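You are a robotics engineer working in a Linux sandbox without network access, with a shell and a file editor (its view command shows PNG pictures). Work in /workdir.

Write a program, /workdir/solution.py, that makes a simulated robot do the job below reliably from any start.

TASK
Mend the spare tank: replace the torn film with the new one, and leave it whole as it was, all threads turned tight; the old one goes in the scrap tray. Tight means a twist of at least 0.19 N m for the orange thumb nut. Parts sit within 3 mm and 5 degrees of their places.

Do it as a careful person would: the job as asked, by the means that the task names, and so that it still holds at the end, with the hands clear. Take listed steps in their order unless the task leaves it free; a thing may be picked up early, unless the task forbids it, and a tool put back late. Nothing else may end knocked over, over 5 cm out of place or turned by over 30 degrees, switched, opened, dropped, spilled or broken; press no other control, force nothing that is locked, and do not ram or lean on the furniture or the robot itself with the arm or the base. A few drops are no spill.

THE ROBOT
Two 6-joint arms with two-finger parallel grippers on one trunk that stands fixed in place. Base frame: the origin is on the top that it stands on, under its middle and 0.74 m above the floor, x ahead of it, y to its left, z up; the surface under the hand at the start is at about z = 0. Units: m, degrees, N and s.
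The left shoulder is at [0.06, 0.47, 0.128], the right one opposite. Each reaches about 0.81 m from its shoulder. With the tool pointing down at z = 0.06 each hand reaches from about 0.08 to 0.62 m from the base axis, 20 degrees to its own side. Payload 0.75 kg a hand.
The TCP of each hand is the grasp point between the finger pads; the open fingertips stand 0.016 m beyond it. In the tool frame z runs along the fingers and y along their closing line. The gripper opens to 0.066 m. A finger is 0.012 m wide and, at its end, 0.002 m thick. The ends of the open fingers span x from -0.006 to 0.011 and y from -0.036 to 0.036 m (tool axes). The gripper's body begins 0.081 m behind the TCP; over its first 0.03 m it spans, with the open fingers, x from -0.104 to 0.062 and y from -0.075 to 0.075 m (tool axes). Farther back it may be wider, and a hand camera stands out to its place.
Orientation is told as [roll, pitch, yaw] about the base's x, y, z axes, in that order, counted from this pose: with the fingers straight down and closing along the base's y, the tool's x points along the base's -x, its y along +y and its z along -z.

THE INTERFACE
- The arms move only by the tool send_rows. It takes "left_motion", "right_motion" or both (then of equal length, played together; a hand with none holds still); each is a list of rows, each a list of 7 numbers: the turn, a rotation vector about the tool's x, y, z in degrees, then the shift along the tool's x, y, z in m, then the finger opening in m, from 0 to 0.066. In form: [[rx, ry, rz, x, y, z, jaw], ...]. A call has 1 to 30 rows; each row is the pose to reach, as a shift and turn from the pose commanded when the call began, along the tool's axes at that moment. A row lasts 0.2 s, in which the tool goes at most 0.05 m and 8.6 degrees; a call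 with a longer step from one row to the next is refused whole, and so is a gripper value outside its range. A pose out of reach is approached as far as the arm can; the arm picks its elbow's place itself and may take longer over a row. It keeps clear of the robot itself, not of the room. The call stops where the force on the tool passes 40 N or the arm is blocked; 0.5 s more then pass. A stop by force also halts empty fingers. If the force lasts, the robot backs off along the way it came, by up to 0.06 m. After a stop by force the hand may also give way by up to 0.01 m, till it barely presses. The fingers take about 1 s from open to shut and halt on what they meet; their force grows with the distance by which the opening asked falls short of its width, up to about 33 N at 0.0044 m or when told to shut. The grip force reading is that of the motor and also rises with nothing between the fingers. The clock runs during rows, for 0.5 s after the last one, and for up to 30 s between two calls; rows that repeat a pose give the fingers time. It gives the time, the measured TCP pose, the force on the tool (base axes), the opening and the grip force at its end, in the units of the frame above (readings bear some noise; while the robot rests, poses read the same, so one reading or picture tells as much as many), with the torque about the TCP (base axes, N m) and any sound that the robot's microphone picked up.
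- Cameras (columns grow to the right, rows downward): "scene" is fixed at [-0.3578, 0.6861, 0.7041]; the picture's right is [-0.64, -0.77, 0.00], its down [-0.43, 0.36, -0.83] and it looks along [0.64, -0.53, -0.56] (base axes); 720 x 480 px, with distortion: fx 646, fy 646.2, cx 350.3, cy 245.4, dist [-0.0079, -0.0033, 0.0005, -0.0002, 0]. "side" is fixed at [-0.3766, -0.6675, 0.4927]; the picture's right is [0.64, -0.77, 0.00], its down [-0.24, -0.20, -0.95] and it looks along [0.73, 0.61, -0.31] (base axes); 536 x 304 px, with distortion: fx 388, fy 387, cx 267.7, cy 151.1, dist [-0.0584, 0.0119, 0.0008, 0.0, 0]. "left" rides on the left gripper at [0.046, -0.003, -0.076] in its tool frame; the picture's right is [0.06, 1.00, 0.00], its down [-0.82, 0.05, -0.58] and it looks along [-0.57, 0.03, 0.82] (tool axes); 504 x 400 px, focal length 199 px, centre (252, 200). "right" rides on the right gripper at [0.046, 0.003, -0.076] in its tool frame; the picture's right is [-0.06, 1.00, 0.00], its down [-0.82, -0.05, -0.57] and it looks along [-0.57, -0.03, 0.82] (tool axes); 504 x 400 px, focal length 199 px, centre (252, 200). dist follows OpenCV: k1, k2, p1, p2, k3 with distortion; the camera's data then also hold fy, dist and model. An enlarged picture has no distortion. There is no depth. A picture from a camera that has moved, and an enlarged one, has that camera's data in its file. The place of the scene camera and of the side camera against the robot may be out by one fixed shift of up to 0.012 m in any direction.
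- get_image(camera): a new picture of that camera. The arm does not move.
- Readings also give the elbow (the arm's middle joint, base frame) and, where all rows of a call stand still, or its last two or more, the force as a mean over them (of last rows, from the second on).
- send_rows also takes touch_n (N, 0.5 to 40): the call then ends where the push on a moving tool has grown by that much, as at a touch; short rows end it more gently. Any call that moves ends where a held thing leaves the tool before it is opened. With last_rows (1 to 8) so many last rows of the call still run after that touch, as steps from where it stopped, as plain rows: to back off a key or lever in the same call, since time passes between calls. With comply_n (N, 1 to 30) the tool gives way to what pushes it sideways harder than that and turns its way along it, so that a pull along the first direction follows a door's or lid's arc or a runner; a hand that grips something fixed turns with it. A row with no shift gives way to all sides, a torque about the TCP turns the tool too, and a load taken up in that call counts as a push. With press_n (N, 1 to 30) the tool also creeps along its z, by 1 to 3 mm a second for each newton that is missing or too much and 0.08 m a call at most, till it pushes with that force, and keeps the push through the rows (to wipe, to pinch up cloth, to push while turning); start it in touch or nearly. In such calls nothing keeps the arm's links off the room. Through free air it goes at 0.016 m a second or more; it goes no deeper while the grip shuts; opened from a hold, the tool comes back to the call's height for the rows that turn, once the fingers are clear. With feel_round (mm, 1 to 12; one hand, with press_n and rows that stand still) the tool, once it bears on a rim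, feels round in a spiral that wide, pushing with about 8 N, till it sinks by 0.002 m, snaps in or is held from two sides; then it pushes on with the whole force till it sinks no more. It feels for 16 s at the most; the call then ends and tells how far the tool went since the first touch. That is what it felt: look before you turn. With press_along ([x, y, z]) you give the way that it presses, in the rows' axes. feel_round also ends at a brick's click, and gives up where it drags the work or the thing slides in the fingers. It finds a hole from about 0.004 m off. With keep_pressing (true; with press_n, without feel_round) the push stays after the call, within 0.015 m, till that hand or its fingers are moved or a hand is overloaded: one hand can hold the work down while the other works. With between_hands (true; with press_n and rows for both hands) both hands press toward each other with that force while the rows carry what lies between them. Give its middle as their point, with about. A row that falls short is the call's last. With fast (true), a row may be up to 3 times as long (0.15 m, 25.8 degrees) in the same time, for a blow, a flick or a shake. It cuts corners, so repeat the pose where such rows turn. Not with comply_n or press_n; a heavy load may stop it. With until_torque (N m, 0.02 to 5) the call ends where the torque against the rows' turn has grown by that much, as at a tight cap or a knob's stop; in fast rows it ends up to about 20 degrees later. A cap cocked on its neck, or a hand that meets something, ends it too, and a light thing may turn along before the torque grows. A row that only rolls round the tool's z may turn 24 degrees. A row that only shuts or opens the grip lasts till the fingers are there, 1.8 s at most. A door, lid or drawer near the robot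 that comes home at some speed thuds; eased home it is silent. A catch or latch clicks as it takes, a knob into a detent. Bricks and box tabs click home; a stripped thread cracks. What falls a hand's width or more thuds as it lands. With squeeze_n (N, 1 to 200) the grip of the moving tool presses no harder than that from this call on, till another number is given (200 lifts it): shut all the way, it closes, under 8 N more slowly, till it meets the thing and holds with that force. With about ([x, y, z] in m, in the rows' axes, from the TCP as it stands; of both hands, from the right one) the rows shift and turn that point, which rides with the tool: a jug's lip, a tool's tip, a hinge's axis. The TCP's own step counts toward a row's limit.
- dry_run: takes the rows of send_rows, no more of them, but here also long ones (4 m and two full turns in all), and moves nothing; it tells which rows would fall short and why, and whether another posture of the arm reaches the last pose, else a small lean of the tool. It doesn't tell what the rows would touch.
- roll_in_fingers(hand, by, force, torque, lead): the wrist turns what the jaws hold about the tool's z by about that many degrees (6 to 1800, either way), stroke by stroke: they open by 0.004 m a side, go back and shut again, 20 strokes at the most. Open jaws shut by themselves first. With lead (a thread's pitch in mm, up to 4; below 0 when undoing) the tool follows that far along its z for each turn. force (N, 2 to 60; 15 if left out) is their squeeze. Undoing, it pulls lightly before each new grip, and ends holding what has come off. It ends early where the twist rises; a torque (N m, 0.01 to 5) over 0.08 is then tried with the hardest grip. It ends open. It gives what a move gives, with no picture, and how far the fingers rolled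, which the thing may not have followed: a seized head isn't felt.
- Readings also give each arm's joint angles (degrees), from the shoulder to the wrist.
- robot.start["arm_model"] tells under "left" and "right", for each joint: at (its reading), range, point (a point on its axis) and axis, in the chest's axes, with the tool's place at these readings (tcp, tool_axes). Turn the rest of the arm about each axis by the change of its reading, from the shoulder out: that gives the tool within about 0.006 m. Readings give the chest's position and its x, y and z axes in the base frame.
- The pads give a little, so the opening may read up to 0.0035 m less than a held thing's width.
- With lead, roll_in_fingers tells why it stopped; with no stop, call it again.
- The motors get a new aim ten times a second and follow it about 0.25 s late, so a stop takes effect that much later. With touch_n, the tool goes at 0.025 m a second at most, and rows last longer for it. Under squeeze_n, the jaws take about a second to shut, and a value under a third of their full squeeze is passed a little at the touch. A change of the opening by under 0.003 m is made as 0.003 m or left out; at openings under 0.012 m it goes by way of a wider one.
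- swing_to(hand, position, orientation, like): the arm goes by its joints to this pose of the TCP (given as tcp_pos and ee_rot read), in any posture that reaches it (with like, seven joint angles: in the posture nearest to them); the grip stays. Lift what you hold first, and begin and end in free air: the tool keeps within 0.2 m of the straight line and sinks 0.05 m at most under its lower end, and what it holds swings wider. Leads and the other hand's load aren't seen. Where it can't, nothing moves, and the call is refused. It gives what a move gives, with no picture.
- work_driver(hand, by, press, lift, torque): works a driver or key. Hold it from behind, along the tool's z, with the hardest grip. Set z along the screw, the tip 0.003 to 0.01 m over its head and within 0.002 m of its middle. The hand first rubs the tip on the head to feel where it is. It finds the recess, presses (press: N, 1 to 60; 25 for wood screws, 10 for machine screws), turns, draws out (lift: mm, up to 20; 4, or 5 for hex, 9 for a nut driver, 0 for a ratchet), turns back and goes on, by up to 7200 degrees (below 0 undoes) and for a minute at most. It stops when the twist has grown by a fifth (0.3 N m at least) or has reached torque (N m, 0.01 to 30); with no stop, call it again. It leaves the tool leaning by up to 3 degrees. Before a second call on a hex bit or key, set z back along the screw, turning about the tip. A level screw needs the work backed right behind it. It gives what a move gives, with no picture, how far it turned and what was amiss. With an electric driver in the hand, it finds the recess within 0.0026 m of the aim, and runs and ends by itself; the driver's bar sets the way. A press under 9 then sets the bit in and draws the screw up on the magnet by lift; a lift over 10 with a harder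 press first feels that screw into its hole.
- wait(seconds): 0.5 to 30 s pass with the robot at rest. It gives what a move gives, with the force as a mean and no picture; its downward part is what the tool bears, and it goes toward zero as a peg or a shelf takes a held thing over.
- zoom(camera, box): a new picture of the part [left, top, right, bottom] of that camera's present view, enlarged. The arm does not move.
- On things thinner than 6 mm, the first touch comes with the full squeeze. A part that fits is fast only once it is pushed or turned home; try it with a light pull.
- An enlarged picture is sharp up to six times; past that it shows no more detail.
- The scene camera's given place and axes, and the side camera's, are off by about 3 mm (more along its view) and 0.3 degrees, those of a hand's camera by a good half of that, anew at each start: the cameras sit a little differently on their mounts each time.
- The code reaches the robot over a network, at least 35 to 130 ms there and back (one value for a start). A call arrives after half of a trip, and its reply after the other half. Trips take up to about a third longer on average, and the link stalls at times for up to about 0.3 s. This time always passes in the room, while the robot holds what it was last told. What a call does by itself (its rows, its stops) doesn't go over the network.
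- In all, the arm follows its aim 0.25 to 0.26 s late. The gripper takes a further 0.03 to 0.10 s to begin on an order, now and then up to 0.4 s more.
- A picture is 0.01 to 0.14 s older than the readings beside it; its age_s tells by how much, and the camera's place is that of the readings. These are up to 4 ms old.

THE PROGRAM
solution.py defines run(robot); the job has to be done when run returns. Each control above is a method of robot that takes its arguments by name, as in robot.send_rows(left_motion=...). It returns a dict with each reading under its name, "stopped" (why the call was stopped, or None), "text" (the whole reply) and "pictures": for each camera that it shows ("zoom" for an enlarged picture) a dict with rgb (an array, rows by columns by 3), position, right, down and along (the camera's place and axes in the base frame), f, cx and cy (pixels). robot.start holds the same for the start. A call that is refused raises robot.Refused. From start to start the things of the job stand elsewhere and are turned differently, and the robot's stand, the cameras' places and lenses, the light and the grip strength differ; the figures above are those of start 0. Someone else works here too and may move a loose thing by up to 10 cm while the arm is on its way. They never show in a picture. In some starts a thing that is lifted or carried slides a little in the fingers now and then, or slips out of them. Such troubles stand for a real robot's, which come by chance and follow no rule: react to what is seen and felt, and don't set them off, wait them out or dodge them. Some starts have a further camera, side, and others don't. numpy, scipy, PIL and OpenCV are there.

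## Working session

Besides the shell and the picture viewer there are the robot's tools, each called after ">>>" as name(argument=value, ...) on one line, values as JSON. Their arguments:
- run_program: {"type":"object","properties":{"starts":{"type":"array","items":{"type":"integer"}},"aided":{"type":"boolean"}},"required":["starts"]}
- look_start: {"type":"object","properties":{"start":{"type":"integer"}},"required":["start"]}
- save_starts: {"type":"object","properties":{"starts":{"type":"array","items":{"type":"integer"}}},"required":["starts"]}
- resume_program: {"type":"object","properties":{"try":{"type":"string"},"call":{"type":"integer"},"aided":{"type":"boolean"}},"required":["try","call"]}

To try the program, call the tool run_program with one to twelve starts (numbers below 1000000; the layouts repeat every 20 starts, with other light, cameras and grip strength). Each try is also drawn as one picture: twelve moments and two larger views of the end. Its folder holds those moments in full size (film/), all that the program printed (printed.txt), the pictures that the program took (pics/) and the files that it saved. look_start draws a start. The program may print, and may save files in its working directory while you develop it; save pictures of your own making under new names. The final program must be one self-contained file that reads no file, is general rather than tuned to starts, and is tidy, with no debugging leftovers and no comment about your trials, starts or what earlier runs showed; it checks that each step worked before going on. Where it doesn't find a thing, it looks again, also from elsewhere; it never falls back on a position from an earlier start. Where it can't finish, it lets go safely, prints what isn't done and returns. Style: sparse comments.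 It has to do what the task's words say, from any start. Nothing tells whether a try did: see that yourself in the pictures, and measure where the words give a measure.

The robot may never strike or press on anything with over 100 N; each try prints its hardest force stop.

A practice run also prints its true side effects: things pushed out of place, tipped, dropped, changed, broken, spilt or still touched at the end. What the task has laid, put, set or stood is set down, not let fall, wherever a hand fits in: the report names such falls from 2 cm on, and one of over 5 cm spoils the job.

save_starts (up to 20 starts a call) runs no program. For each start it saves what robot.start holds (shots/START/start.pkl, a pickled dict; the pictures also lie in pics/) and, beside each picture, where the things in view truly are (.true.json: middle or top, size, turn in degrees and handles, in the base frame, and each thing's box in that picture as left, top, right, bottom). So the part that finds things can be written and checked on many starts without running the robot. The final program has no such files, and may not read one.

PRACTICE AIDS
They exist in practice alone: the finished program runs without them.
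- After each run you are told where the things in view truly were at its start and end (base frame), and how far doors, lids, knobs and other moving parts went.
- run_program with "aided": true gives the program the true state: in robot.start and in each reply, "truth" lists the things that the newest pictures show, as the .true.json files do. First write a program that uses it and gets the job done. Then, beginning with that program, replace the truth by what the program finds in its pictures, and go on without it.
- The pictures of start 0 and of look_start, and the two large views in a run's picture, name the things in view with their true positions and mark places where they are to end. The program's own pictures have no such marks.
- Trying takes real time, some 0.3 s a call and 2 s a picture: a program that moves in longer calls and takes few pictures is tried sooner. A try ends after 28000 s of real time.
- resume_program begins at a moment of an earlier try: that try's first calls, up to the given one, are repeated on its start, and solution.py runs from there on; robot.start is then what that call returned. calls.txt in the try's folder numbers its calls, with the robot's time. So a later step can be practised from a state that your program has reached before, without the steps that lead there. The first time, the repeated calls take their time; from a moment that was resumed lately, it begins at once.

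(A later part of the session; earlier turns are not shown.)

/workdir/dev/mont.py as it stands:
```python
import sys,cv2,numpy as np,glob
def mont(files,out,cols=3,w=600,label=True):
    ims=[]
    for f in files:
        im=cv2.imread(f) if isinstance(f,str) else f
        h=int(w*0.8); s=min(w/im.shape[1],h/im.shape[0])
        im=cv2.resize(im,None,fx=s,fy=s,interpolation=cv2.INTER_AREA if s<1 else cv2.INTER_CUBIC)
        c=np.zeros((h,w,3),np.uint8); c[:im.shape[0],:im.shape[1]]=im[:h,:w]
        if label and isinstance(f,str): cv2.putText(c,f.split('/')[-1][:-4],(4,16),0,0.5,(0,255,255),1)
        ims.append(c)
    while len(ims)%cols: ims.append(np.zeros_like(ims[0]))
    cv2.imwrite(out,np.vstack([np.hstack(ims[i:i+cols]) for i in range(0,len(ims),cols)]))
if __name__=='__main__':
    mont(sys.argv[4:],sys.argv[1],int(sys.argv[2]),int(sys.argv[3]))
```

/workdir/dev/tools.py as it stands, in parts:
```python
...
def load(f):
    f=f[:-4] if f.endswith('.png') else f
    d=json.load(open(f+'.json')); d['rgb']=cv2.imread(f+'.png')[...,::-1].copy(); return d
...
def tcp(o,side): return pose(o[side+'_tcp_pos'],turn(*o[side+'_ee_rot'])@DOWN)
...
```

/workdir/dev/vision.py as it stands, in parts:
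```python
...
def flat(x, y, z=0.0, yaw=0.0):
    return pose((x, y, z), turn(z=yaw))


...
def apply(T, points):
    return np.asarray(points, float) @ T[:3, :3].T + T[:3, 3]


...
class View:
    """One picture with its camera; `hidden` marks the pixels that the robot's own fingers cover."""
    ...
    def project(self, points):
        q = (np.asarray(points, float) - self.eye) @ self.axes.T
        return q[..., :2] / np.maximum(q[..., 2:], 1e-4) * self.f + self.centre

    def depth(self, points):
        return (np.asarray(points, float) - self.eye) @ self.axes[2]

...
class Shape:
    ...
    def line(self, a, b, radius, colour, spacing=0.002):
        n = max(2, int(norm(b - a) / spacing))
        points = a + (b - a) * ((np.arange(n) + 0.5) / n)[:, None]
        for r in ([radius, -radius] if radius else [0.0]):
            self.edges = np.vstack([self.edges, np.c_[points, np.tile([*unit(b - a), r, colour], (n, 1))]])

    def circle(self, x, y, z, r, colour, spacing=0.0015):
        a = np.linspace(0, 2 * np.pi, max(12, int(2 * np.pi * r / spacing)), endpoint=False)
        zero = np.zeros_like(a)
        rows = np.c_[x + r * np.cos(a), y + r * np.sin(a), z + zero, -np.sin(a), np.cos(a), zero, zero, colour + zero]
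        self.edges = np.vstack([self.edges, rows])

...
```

View /tmp/m.png

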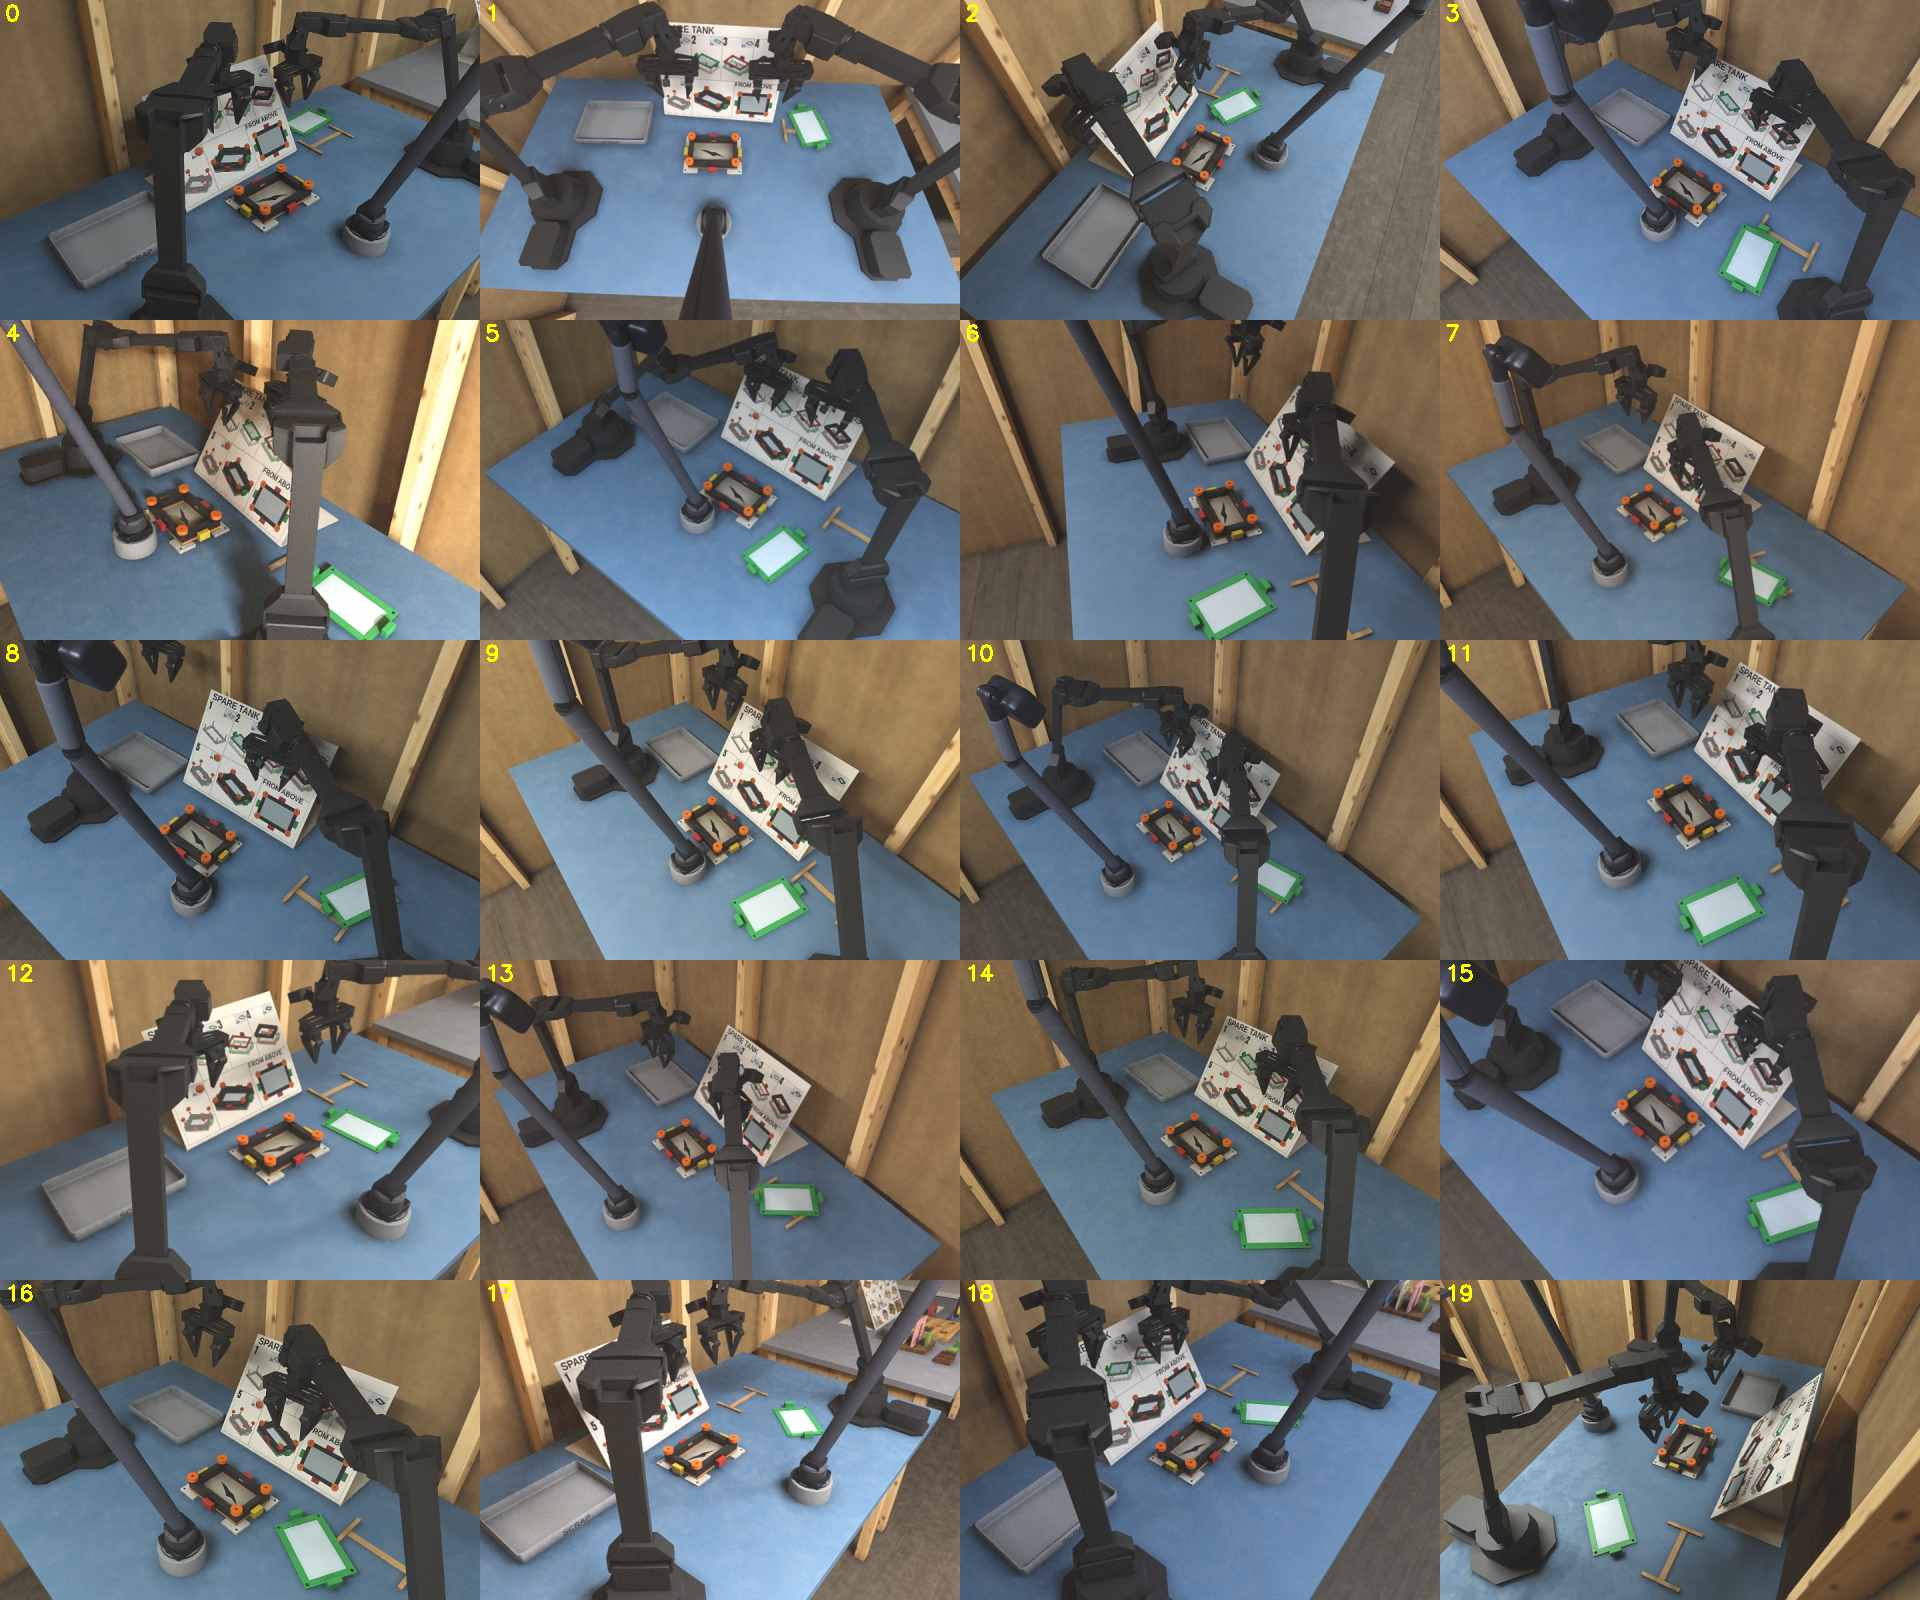

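```bash
cd /workdir; cat > dev/t9.py <<'E'
from tools import *
def truths(i):
    T={}
    for f in glob.glob(f'shots/{i}/pics/*.true.json'):
        d=json.load(open(f)); d=d if isinstance(d,list) else d.get('things',d)
        for t in d: T.setdefault(t['name'],t)
    return T
if __name__=='__main__':
  ims=[]
  for i,cam in ((4,'scene'),(6,'scene'),(17,'scene'),(19,'scene'),(0,'side'),(1,'scene')):
    s=pickle.load(open(f'shots/{i}/start.pkl','rb')); v=View(s['pictures'][cam]); k=900/v.size[0]
    im=cv2.resize(np.clip(v.rgb*1.4,0,255).astype(np.uint8)[...,::-1],None,fx=k,fy=k,interpolation=cv2.INTER_CUBIC)
    def poly(P,c=(0,255,255)): cv2.polylines(im,[np.round((v.project(P)+.5)*k).astype(np.int32)],True,c,1,cv2.LINE_AA)
    a=np.linspace(0,6.283,24)
    def circ(x,y,z,r): poly(np.c_[x+r*np.cos(a),y+r*np.sin(a),z+0*a])
    circ(0,0,0,.042);circ(0,0,.035,.042)
    for z in (.08,.15,.25,.35): circ(-(z-.05)*.42,0,z,.025)
    for sy in(-1,1):
        circ(.06,.47*sy,0,.105);circ(.06,.47*sy,.07,.065);circ(.06,.47*sy,.15,.06);circ(-.09,.47*sy,.04,.05)
    t=truths(i)['leaflet']; F=flat(*t['centre'][:2],0,t['yaw']+90)
    poly(apply(F,[[-.0965,-.21,0],[-.0965,.21,0],[.038,.21,.265],[.038,-.21,.265]]),(0,0,255)); poly(apply(F,[[.0965,-.21,0],[.0965,.21,0],[.038,.21,.265],[.038,-.21,.265]]),(0,0,255))
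    t=truths(i)['scrap tray']; F=flat(*t['centre'][:2],0,0)
    for z in(0,.03): poly(apply(F,[[-.09,-.13,z],[-.09,.13,z],[.09,.13,z],[.09,-.13,z]]),(0,255,0))
    ims.append(im)
  mont(ims,'/tmp/m.png',2,900)
E
cd /workdir && PYTHONPATH=dev python3 dev/t9.py
```

```text
Traceback (most recent call last):
  File "/workdir/dev/t9.py", line 1, in <module>
    from tools import *
  File "/workdir/dev/tools.py", line 3, in <module>
    exec(open('/workdir/dev/vision.py').read()); exec(open('/workdir/dev/parts.py').read())
    ~~~~^^^^^^^^^^^^^^^^^^^^^^^^^^^^^^^^^^^^^^^
  File "<string>", line 2, in <module>
ModuleNotFoundError: No module named 'cv2'
```

View /tmp/m.png

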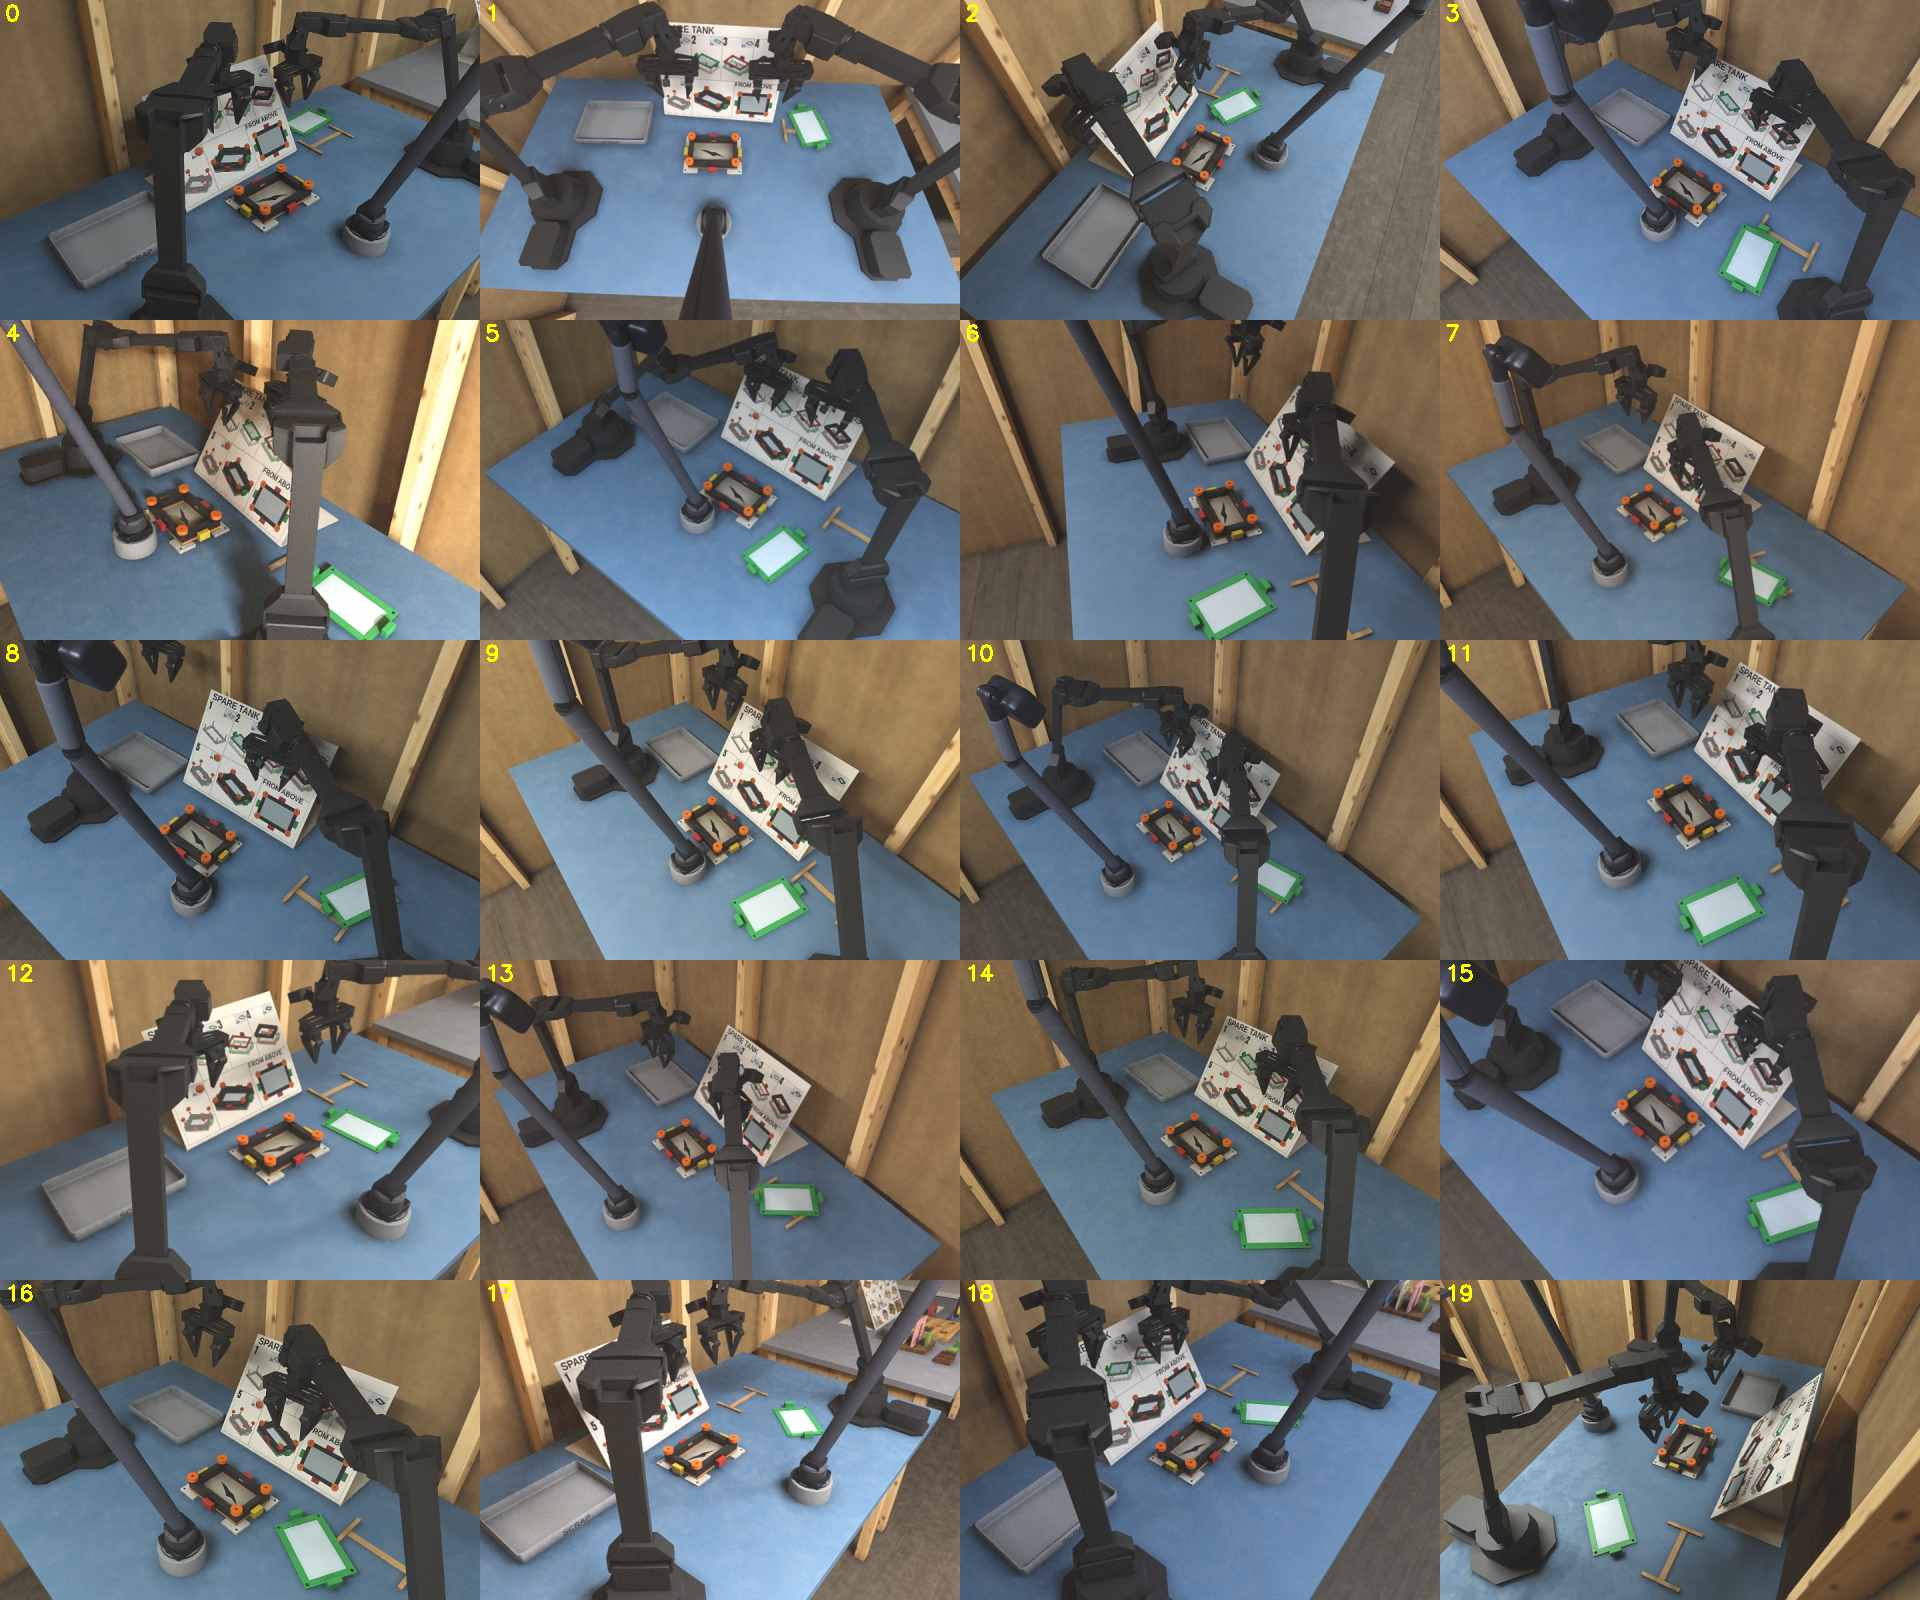

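```bash
cd /workdir && python3 dev/t9.py && echo ok
```

```text
ok
```

View /tmp/m.png

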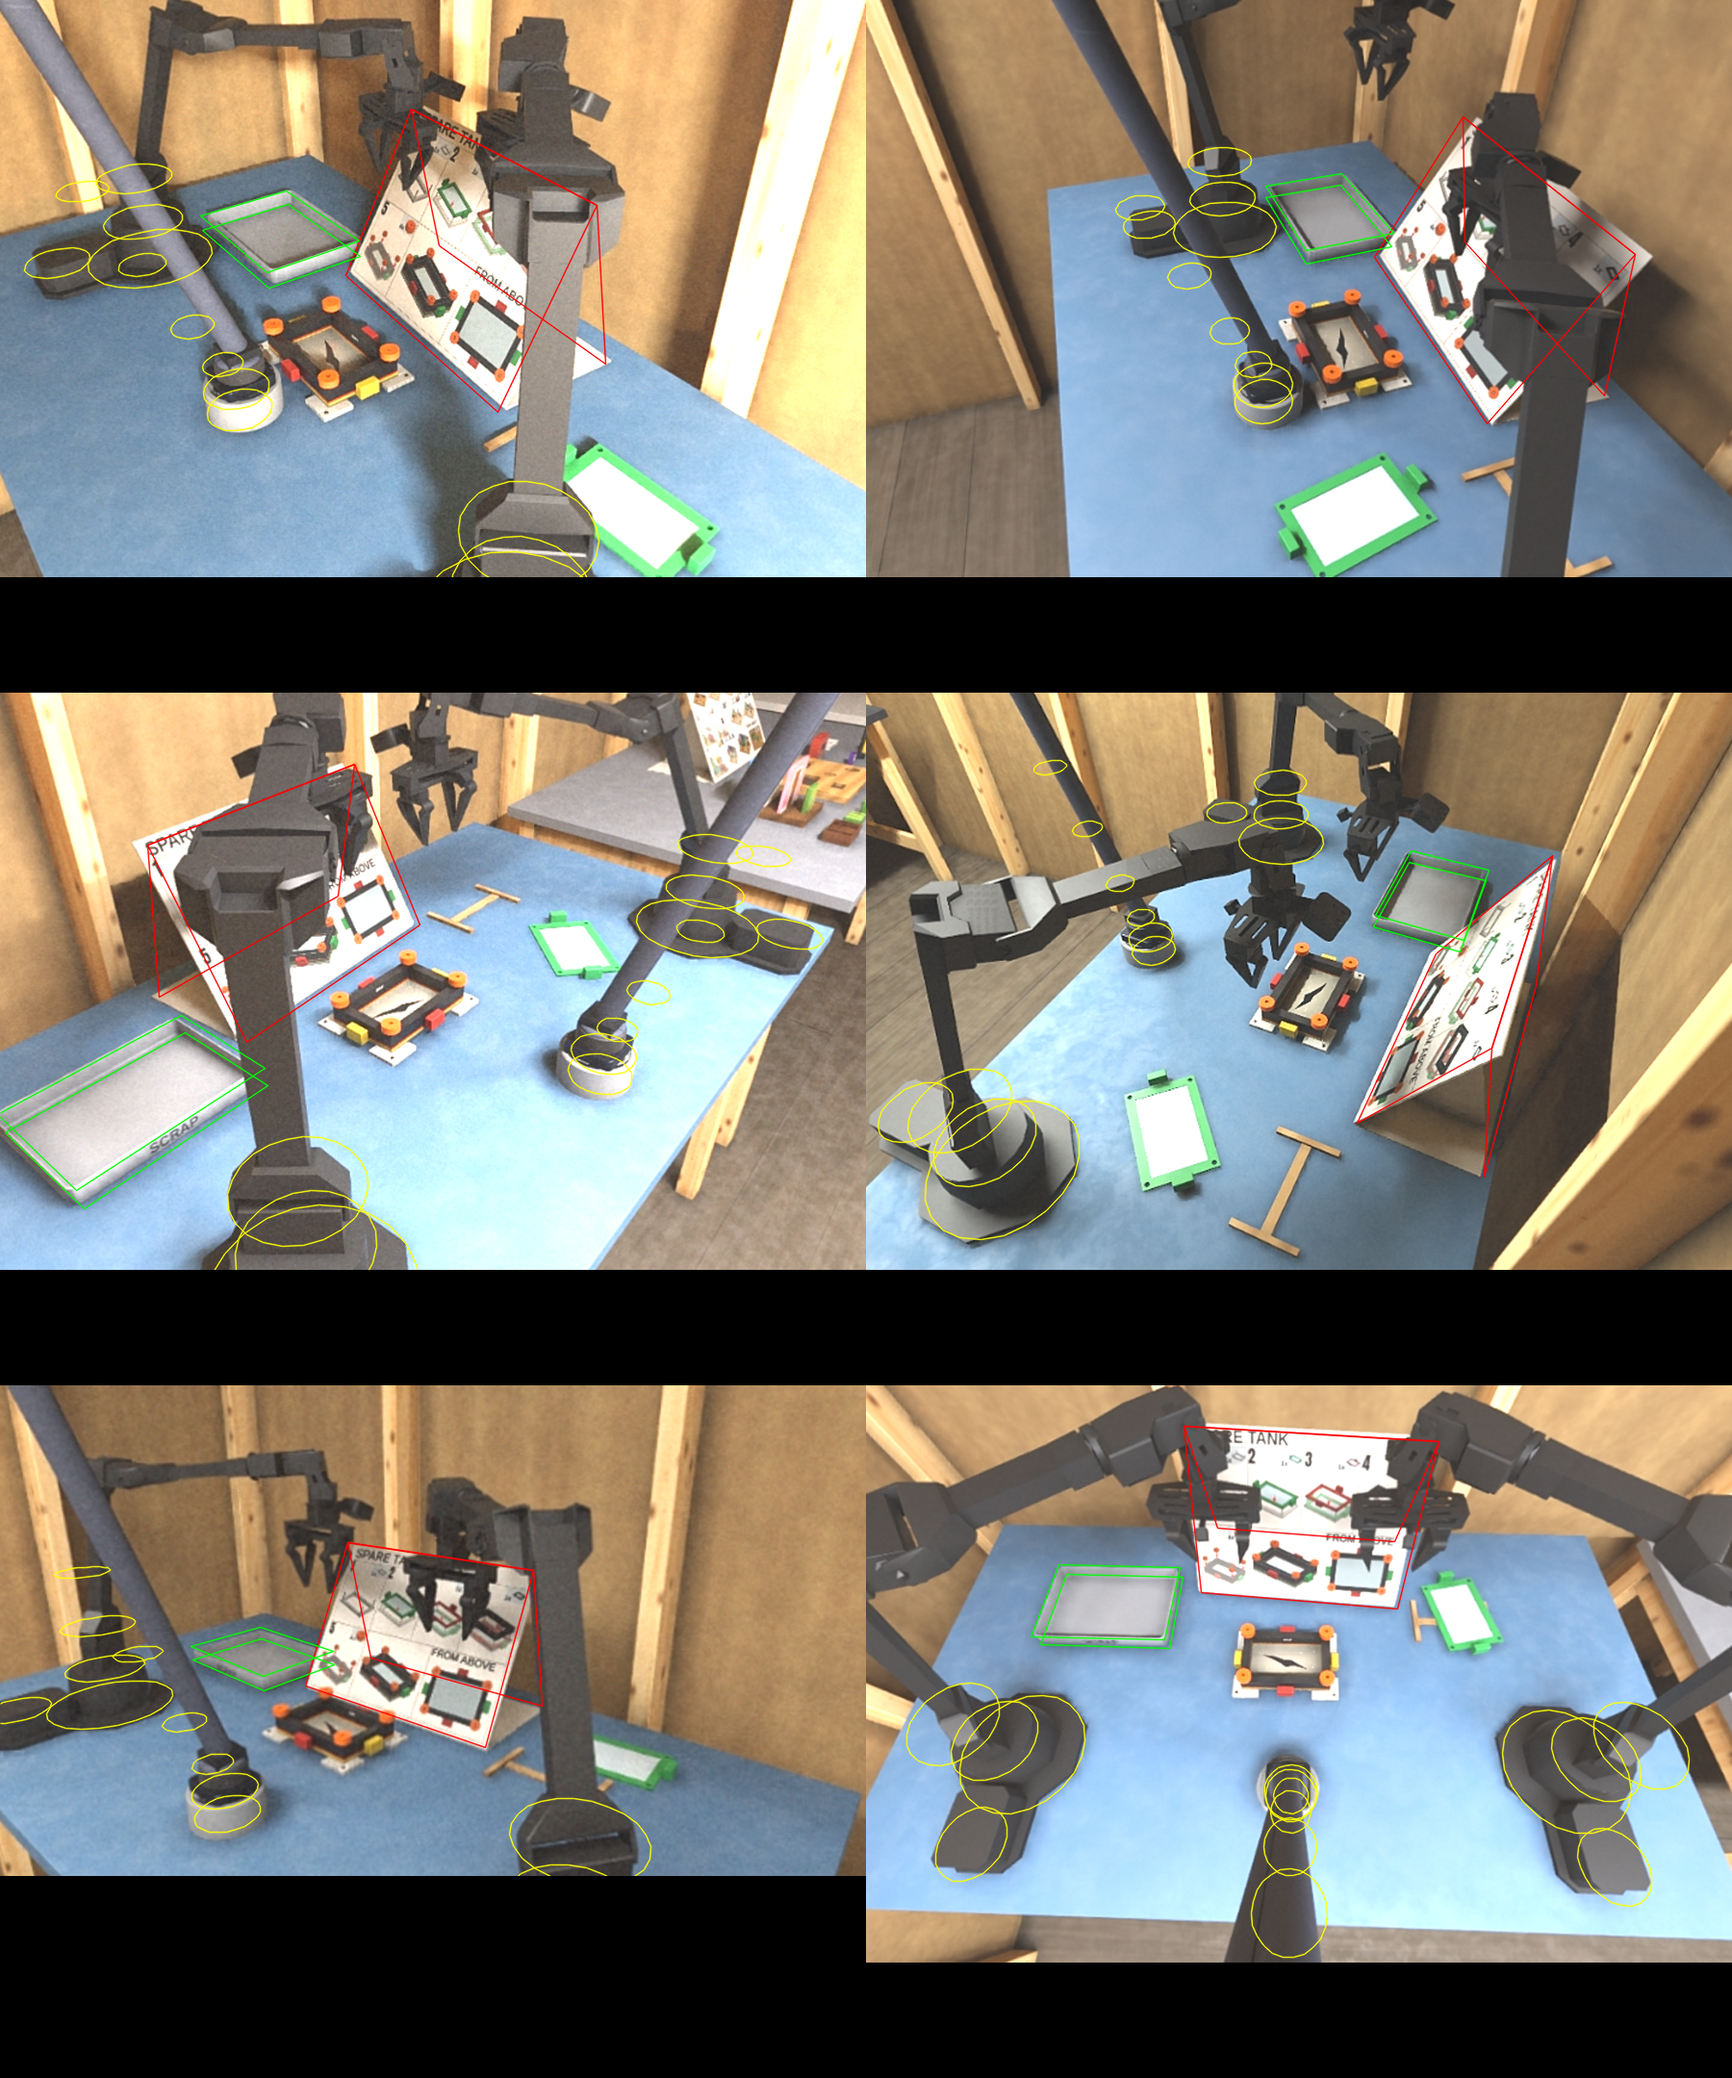

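```bash
cd /workdir; cat > dev/t10.py <<'E'
from tools import *
import itertools
BOX=[((-.035,.025),(-.075,.075),(-.1,-.078)),((.02,.062),(-.025,.025),(-.11,-.07)),((-.104,-.03),(-.035,.035),(-.16,-.105)),((-.035,.035),(-.035,.035),(-.2,-.1))]
ims=[]
for i,cam,side in ((1,'scene','left'),(19,'scene','left'),(19,'scene','right'),(17,'scene','right'),(0,'side','left'),(6,'scene','left'),(12,'scene','right'),(16,'scene','left'),(2,'scene','right')):
    s=pickle.load(open(f'shots/{i}/start.pkl','rb')); v=View(s['pictures'][cam]); T=tcp(s,side)
    c=v.project(apply(T,(0,0,-.09))); h=.15*v.f/v.depth(T[:3,3]); k=320/h
    A=np.array([[k,0,320-k*c[0]],[0,k,260-k*c[1]]])
    im=cv2.warpAffine((255*np.clip(v.rgb/160,0,1)**.7).astype(np.uint8)[...,::-1].copy(),A,(640,512),flags=cv2.INTER_CUBIC)
    for b,col in zip(BOX,((0,255,255),(0,255,0),(0,0,255),(255,255,0))):
        C=np.array(list(itertools.product(*b))); p=v.project(apply(T,C))@A[:,:2].T+A[:,2]
        for a,bb in itertools.combinations(range(8),2):
            if (C[a]!=C[bb]).sum()==1: cv2.line(im,tuple(p[a].astype(int)),tuple(p[bb].astype(int)),col,1,cv2.LINE_AA)
    for sy in(-1,1): cv2.circle(im,tuple((v.project(apply(T,(.003,sy*.033,.0155)))@A[:,:2].T+A[:,2]).astype(int)),3,(255,0,255),-1)
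    ims.append(im)
mont(ims,'/tmp/m.png',3,640)
E
python3 dev/t10.py
```

```text
(no output)
```

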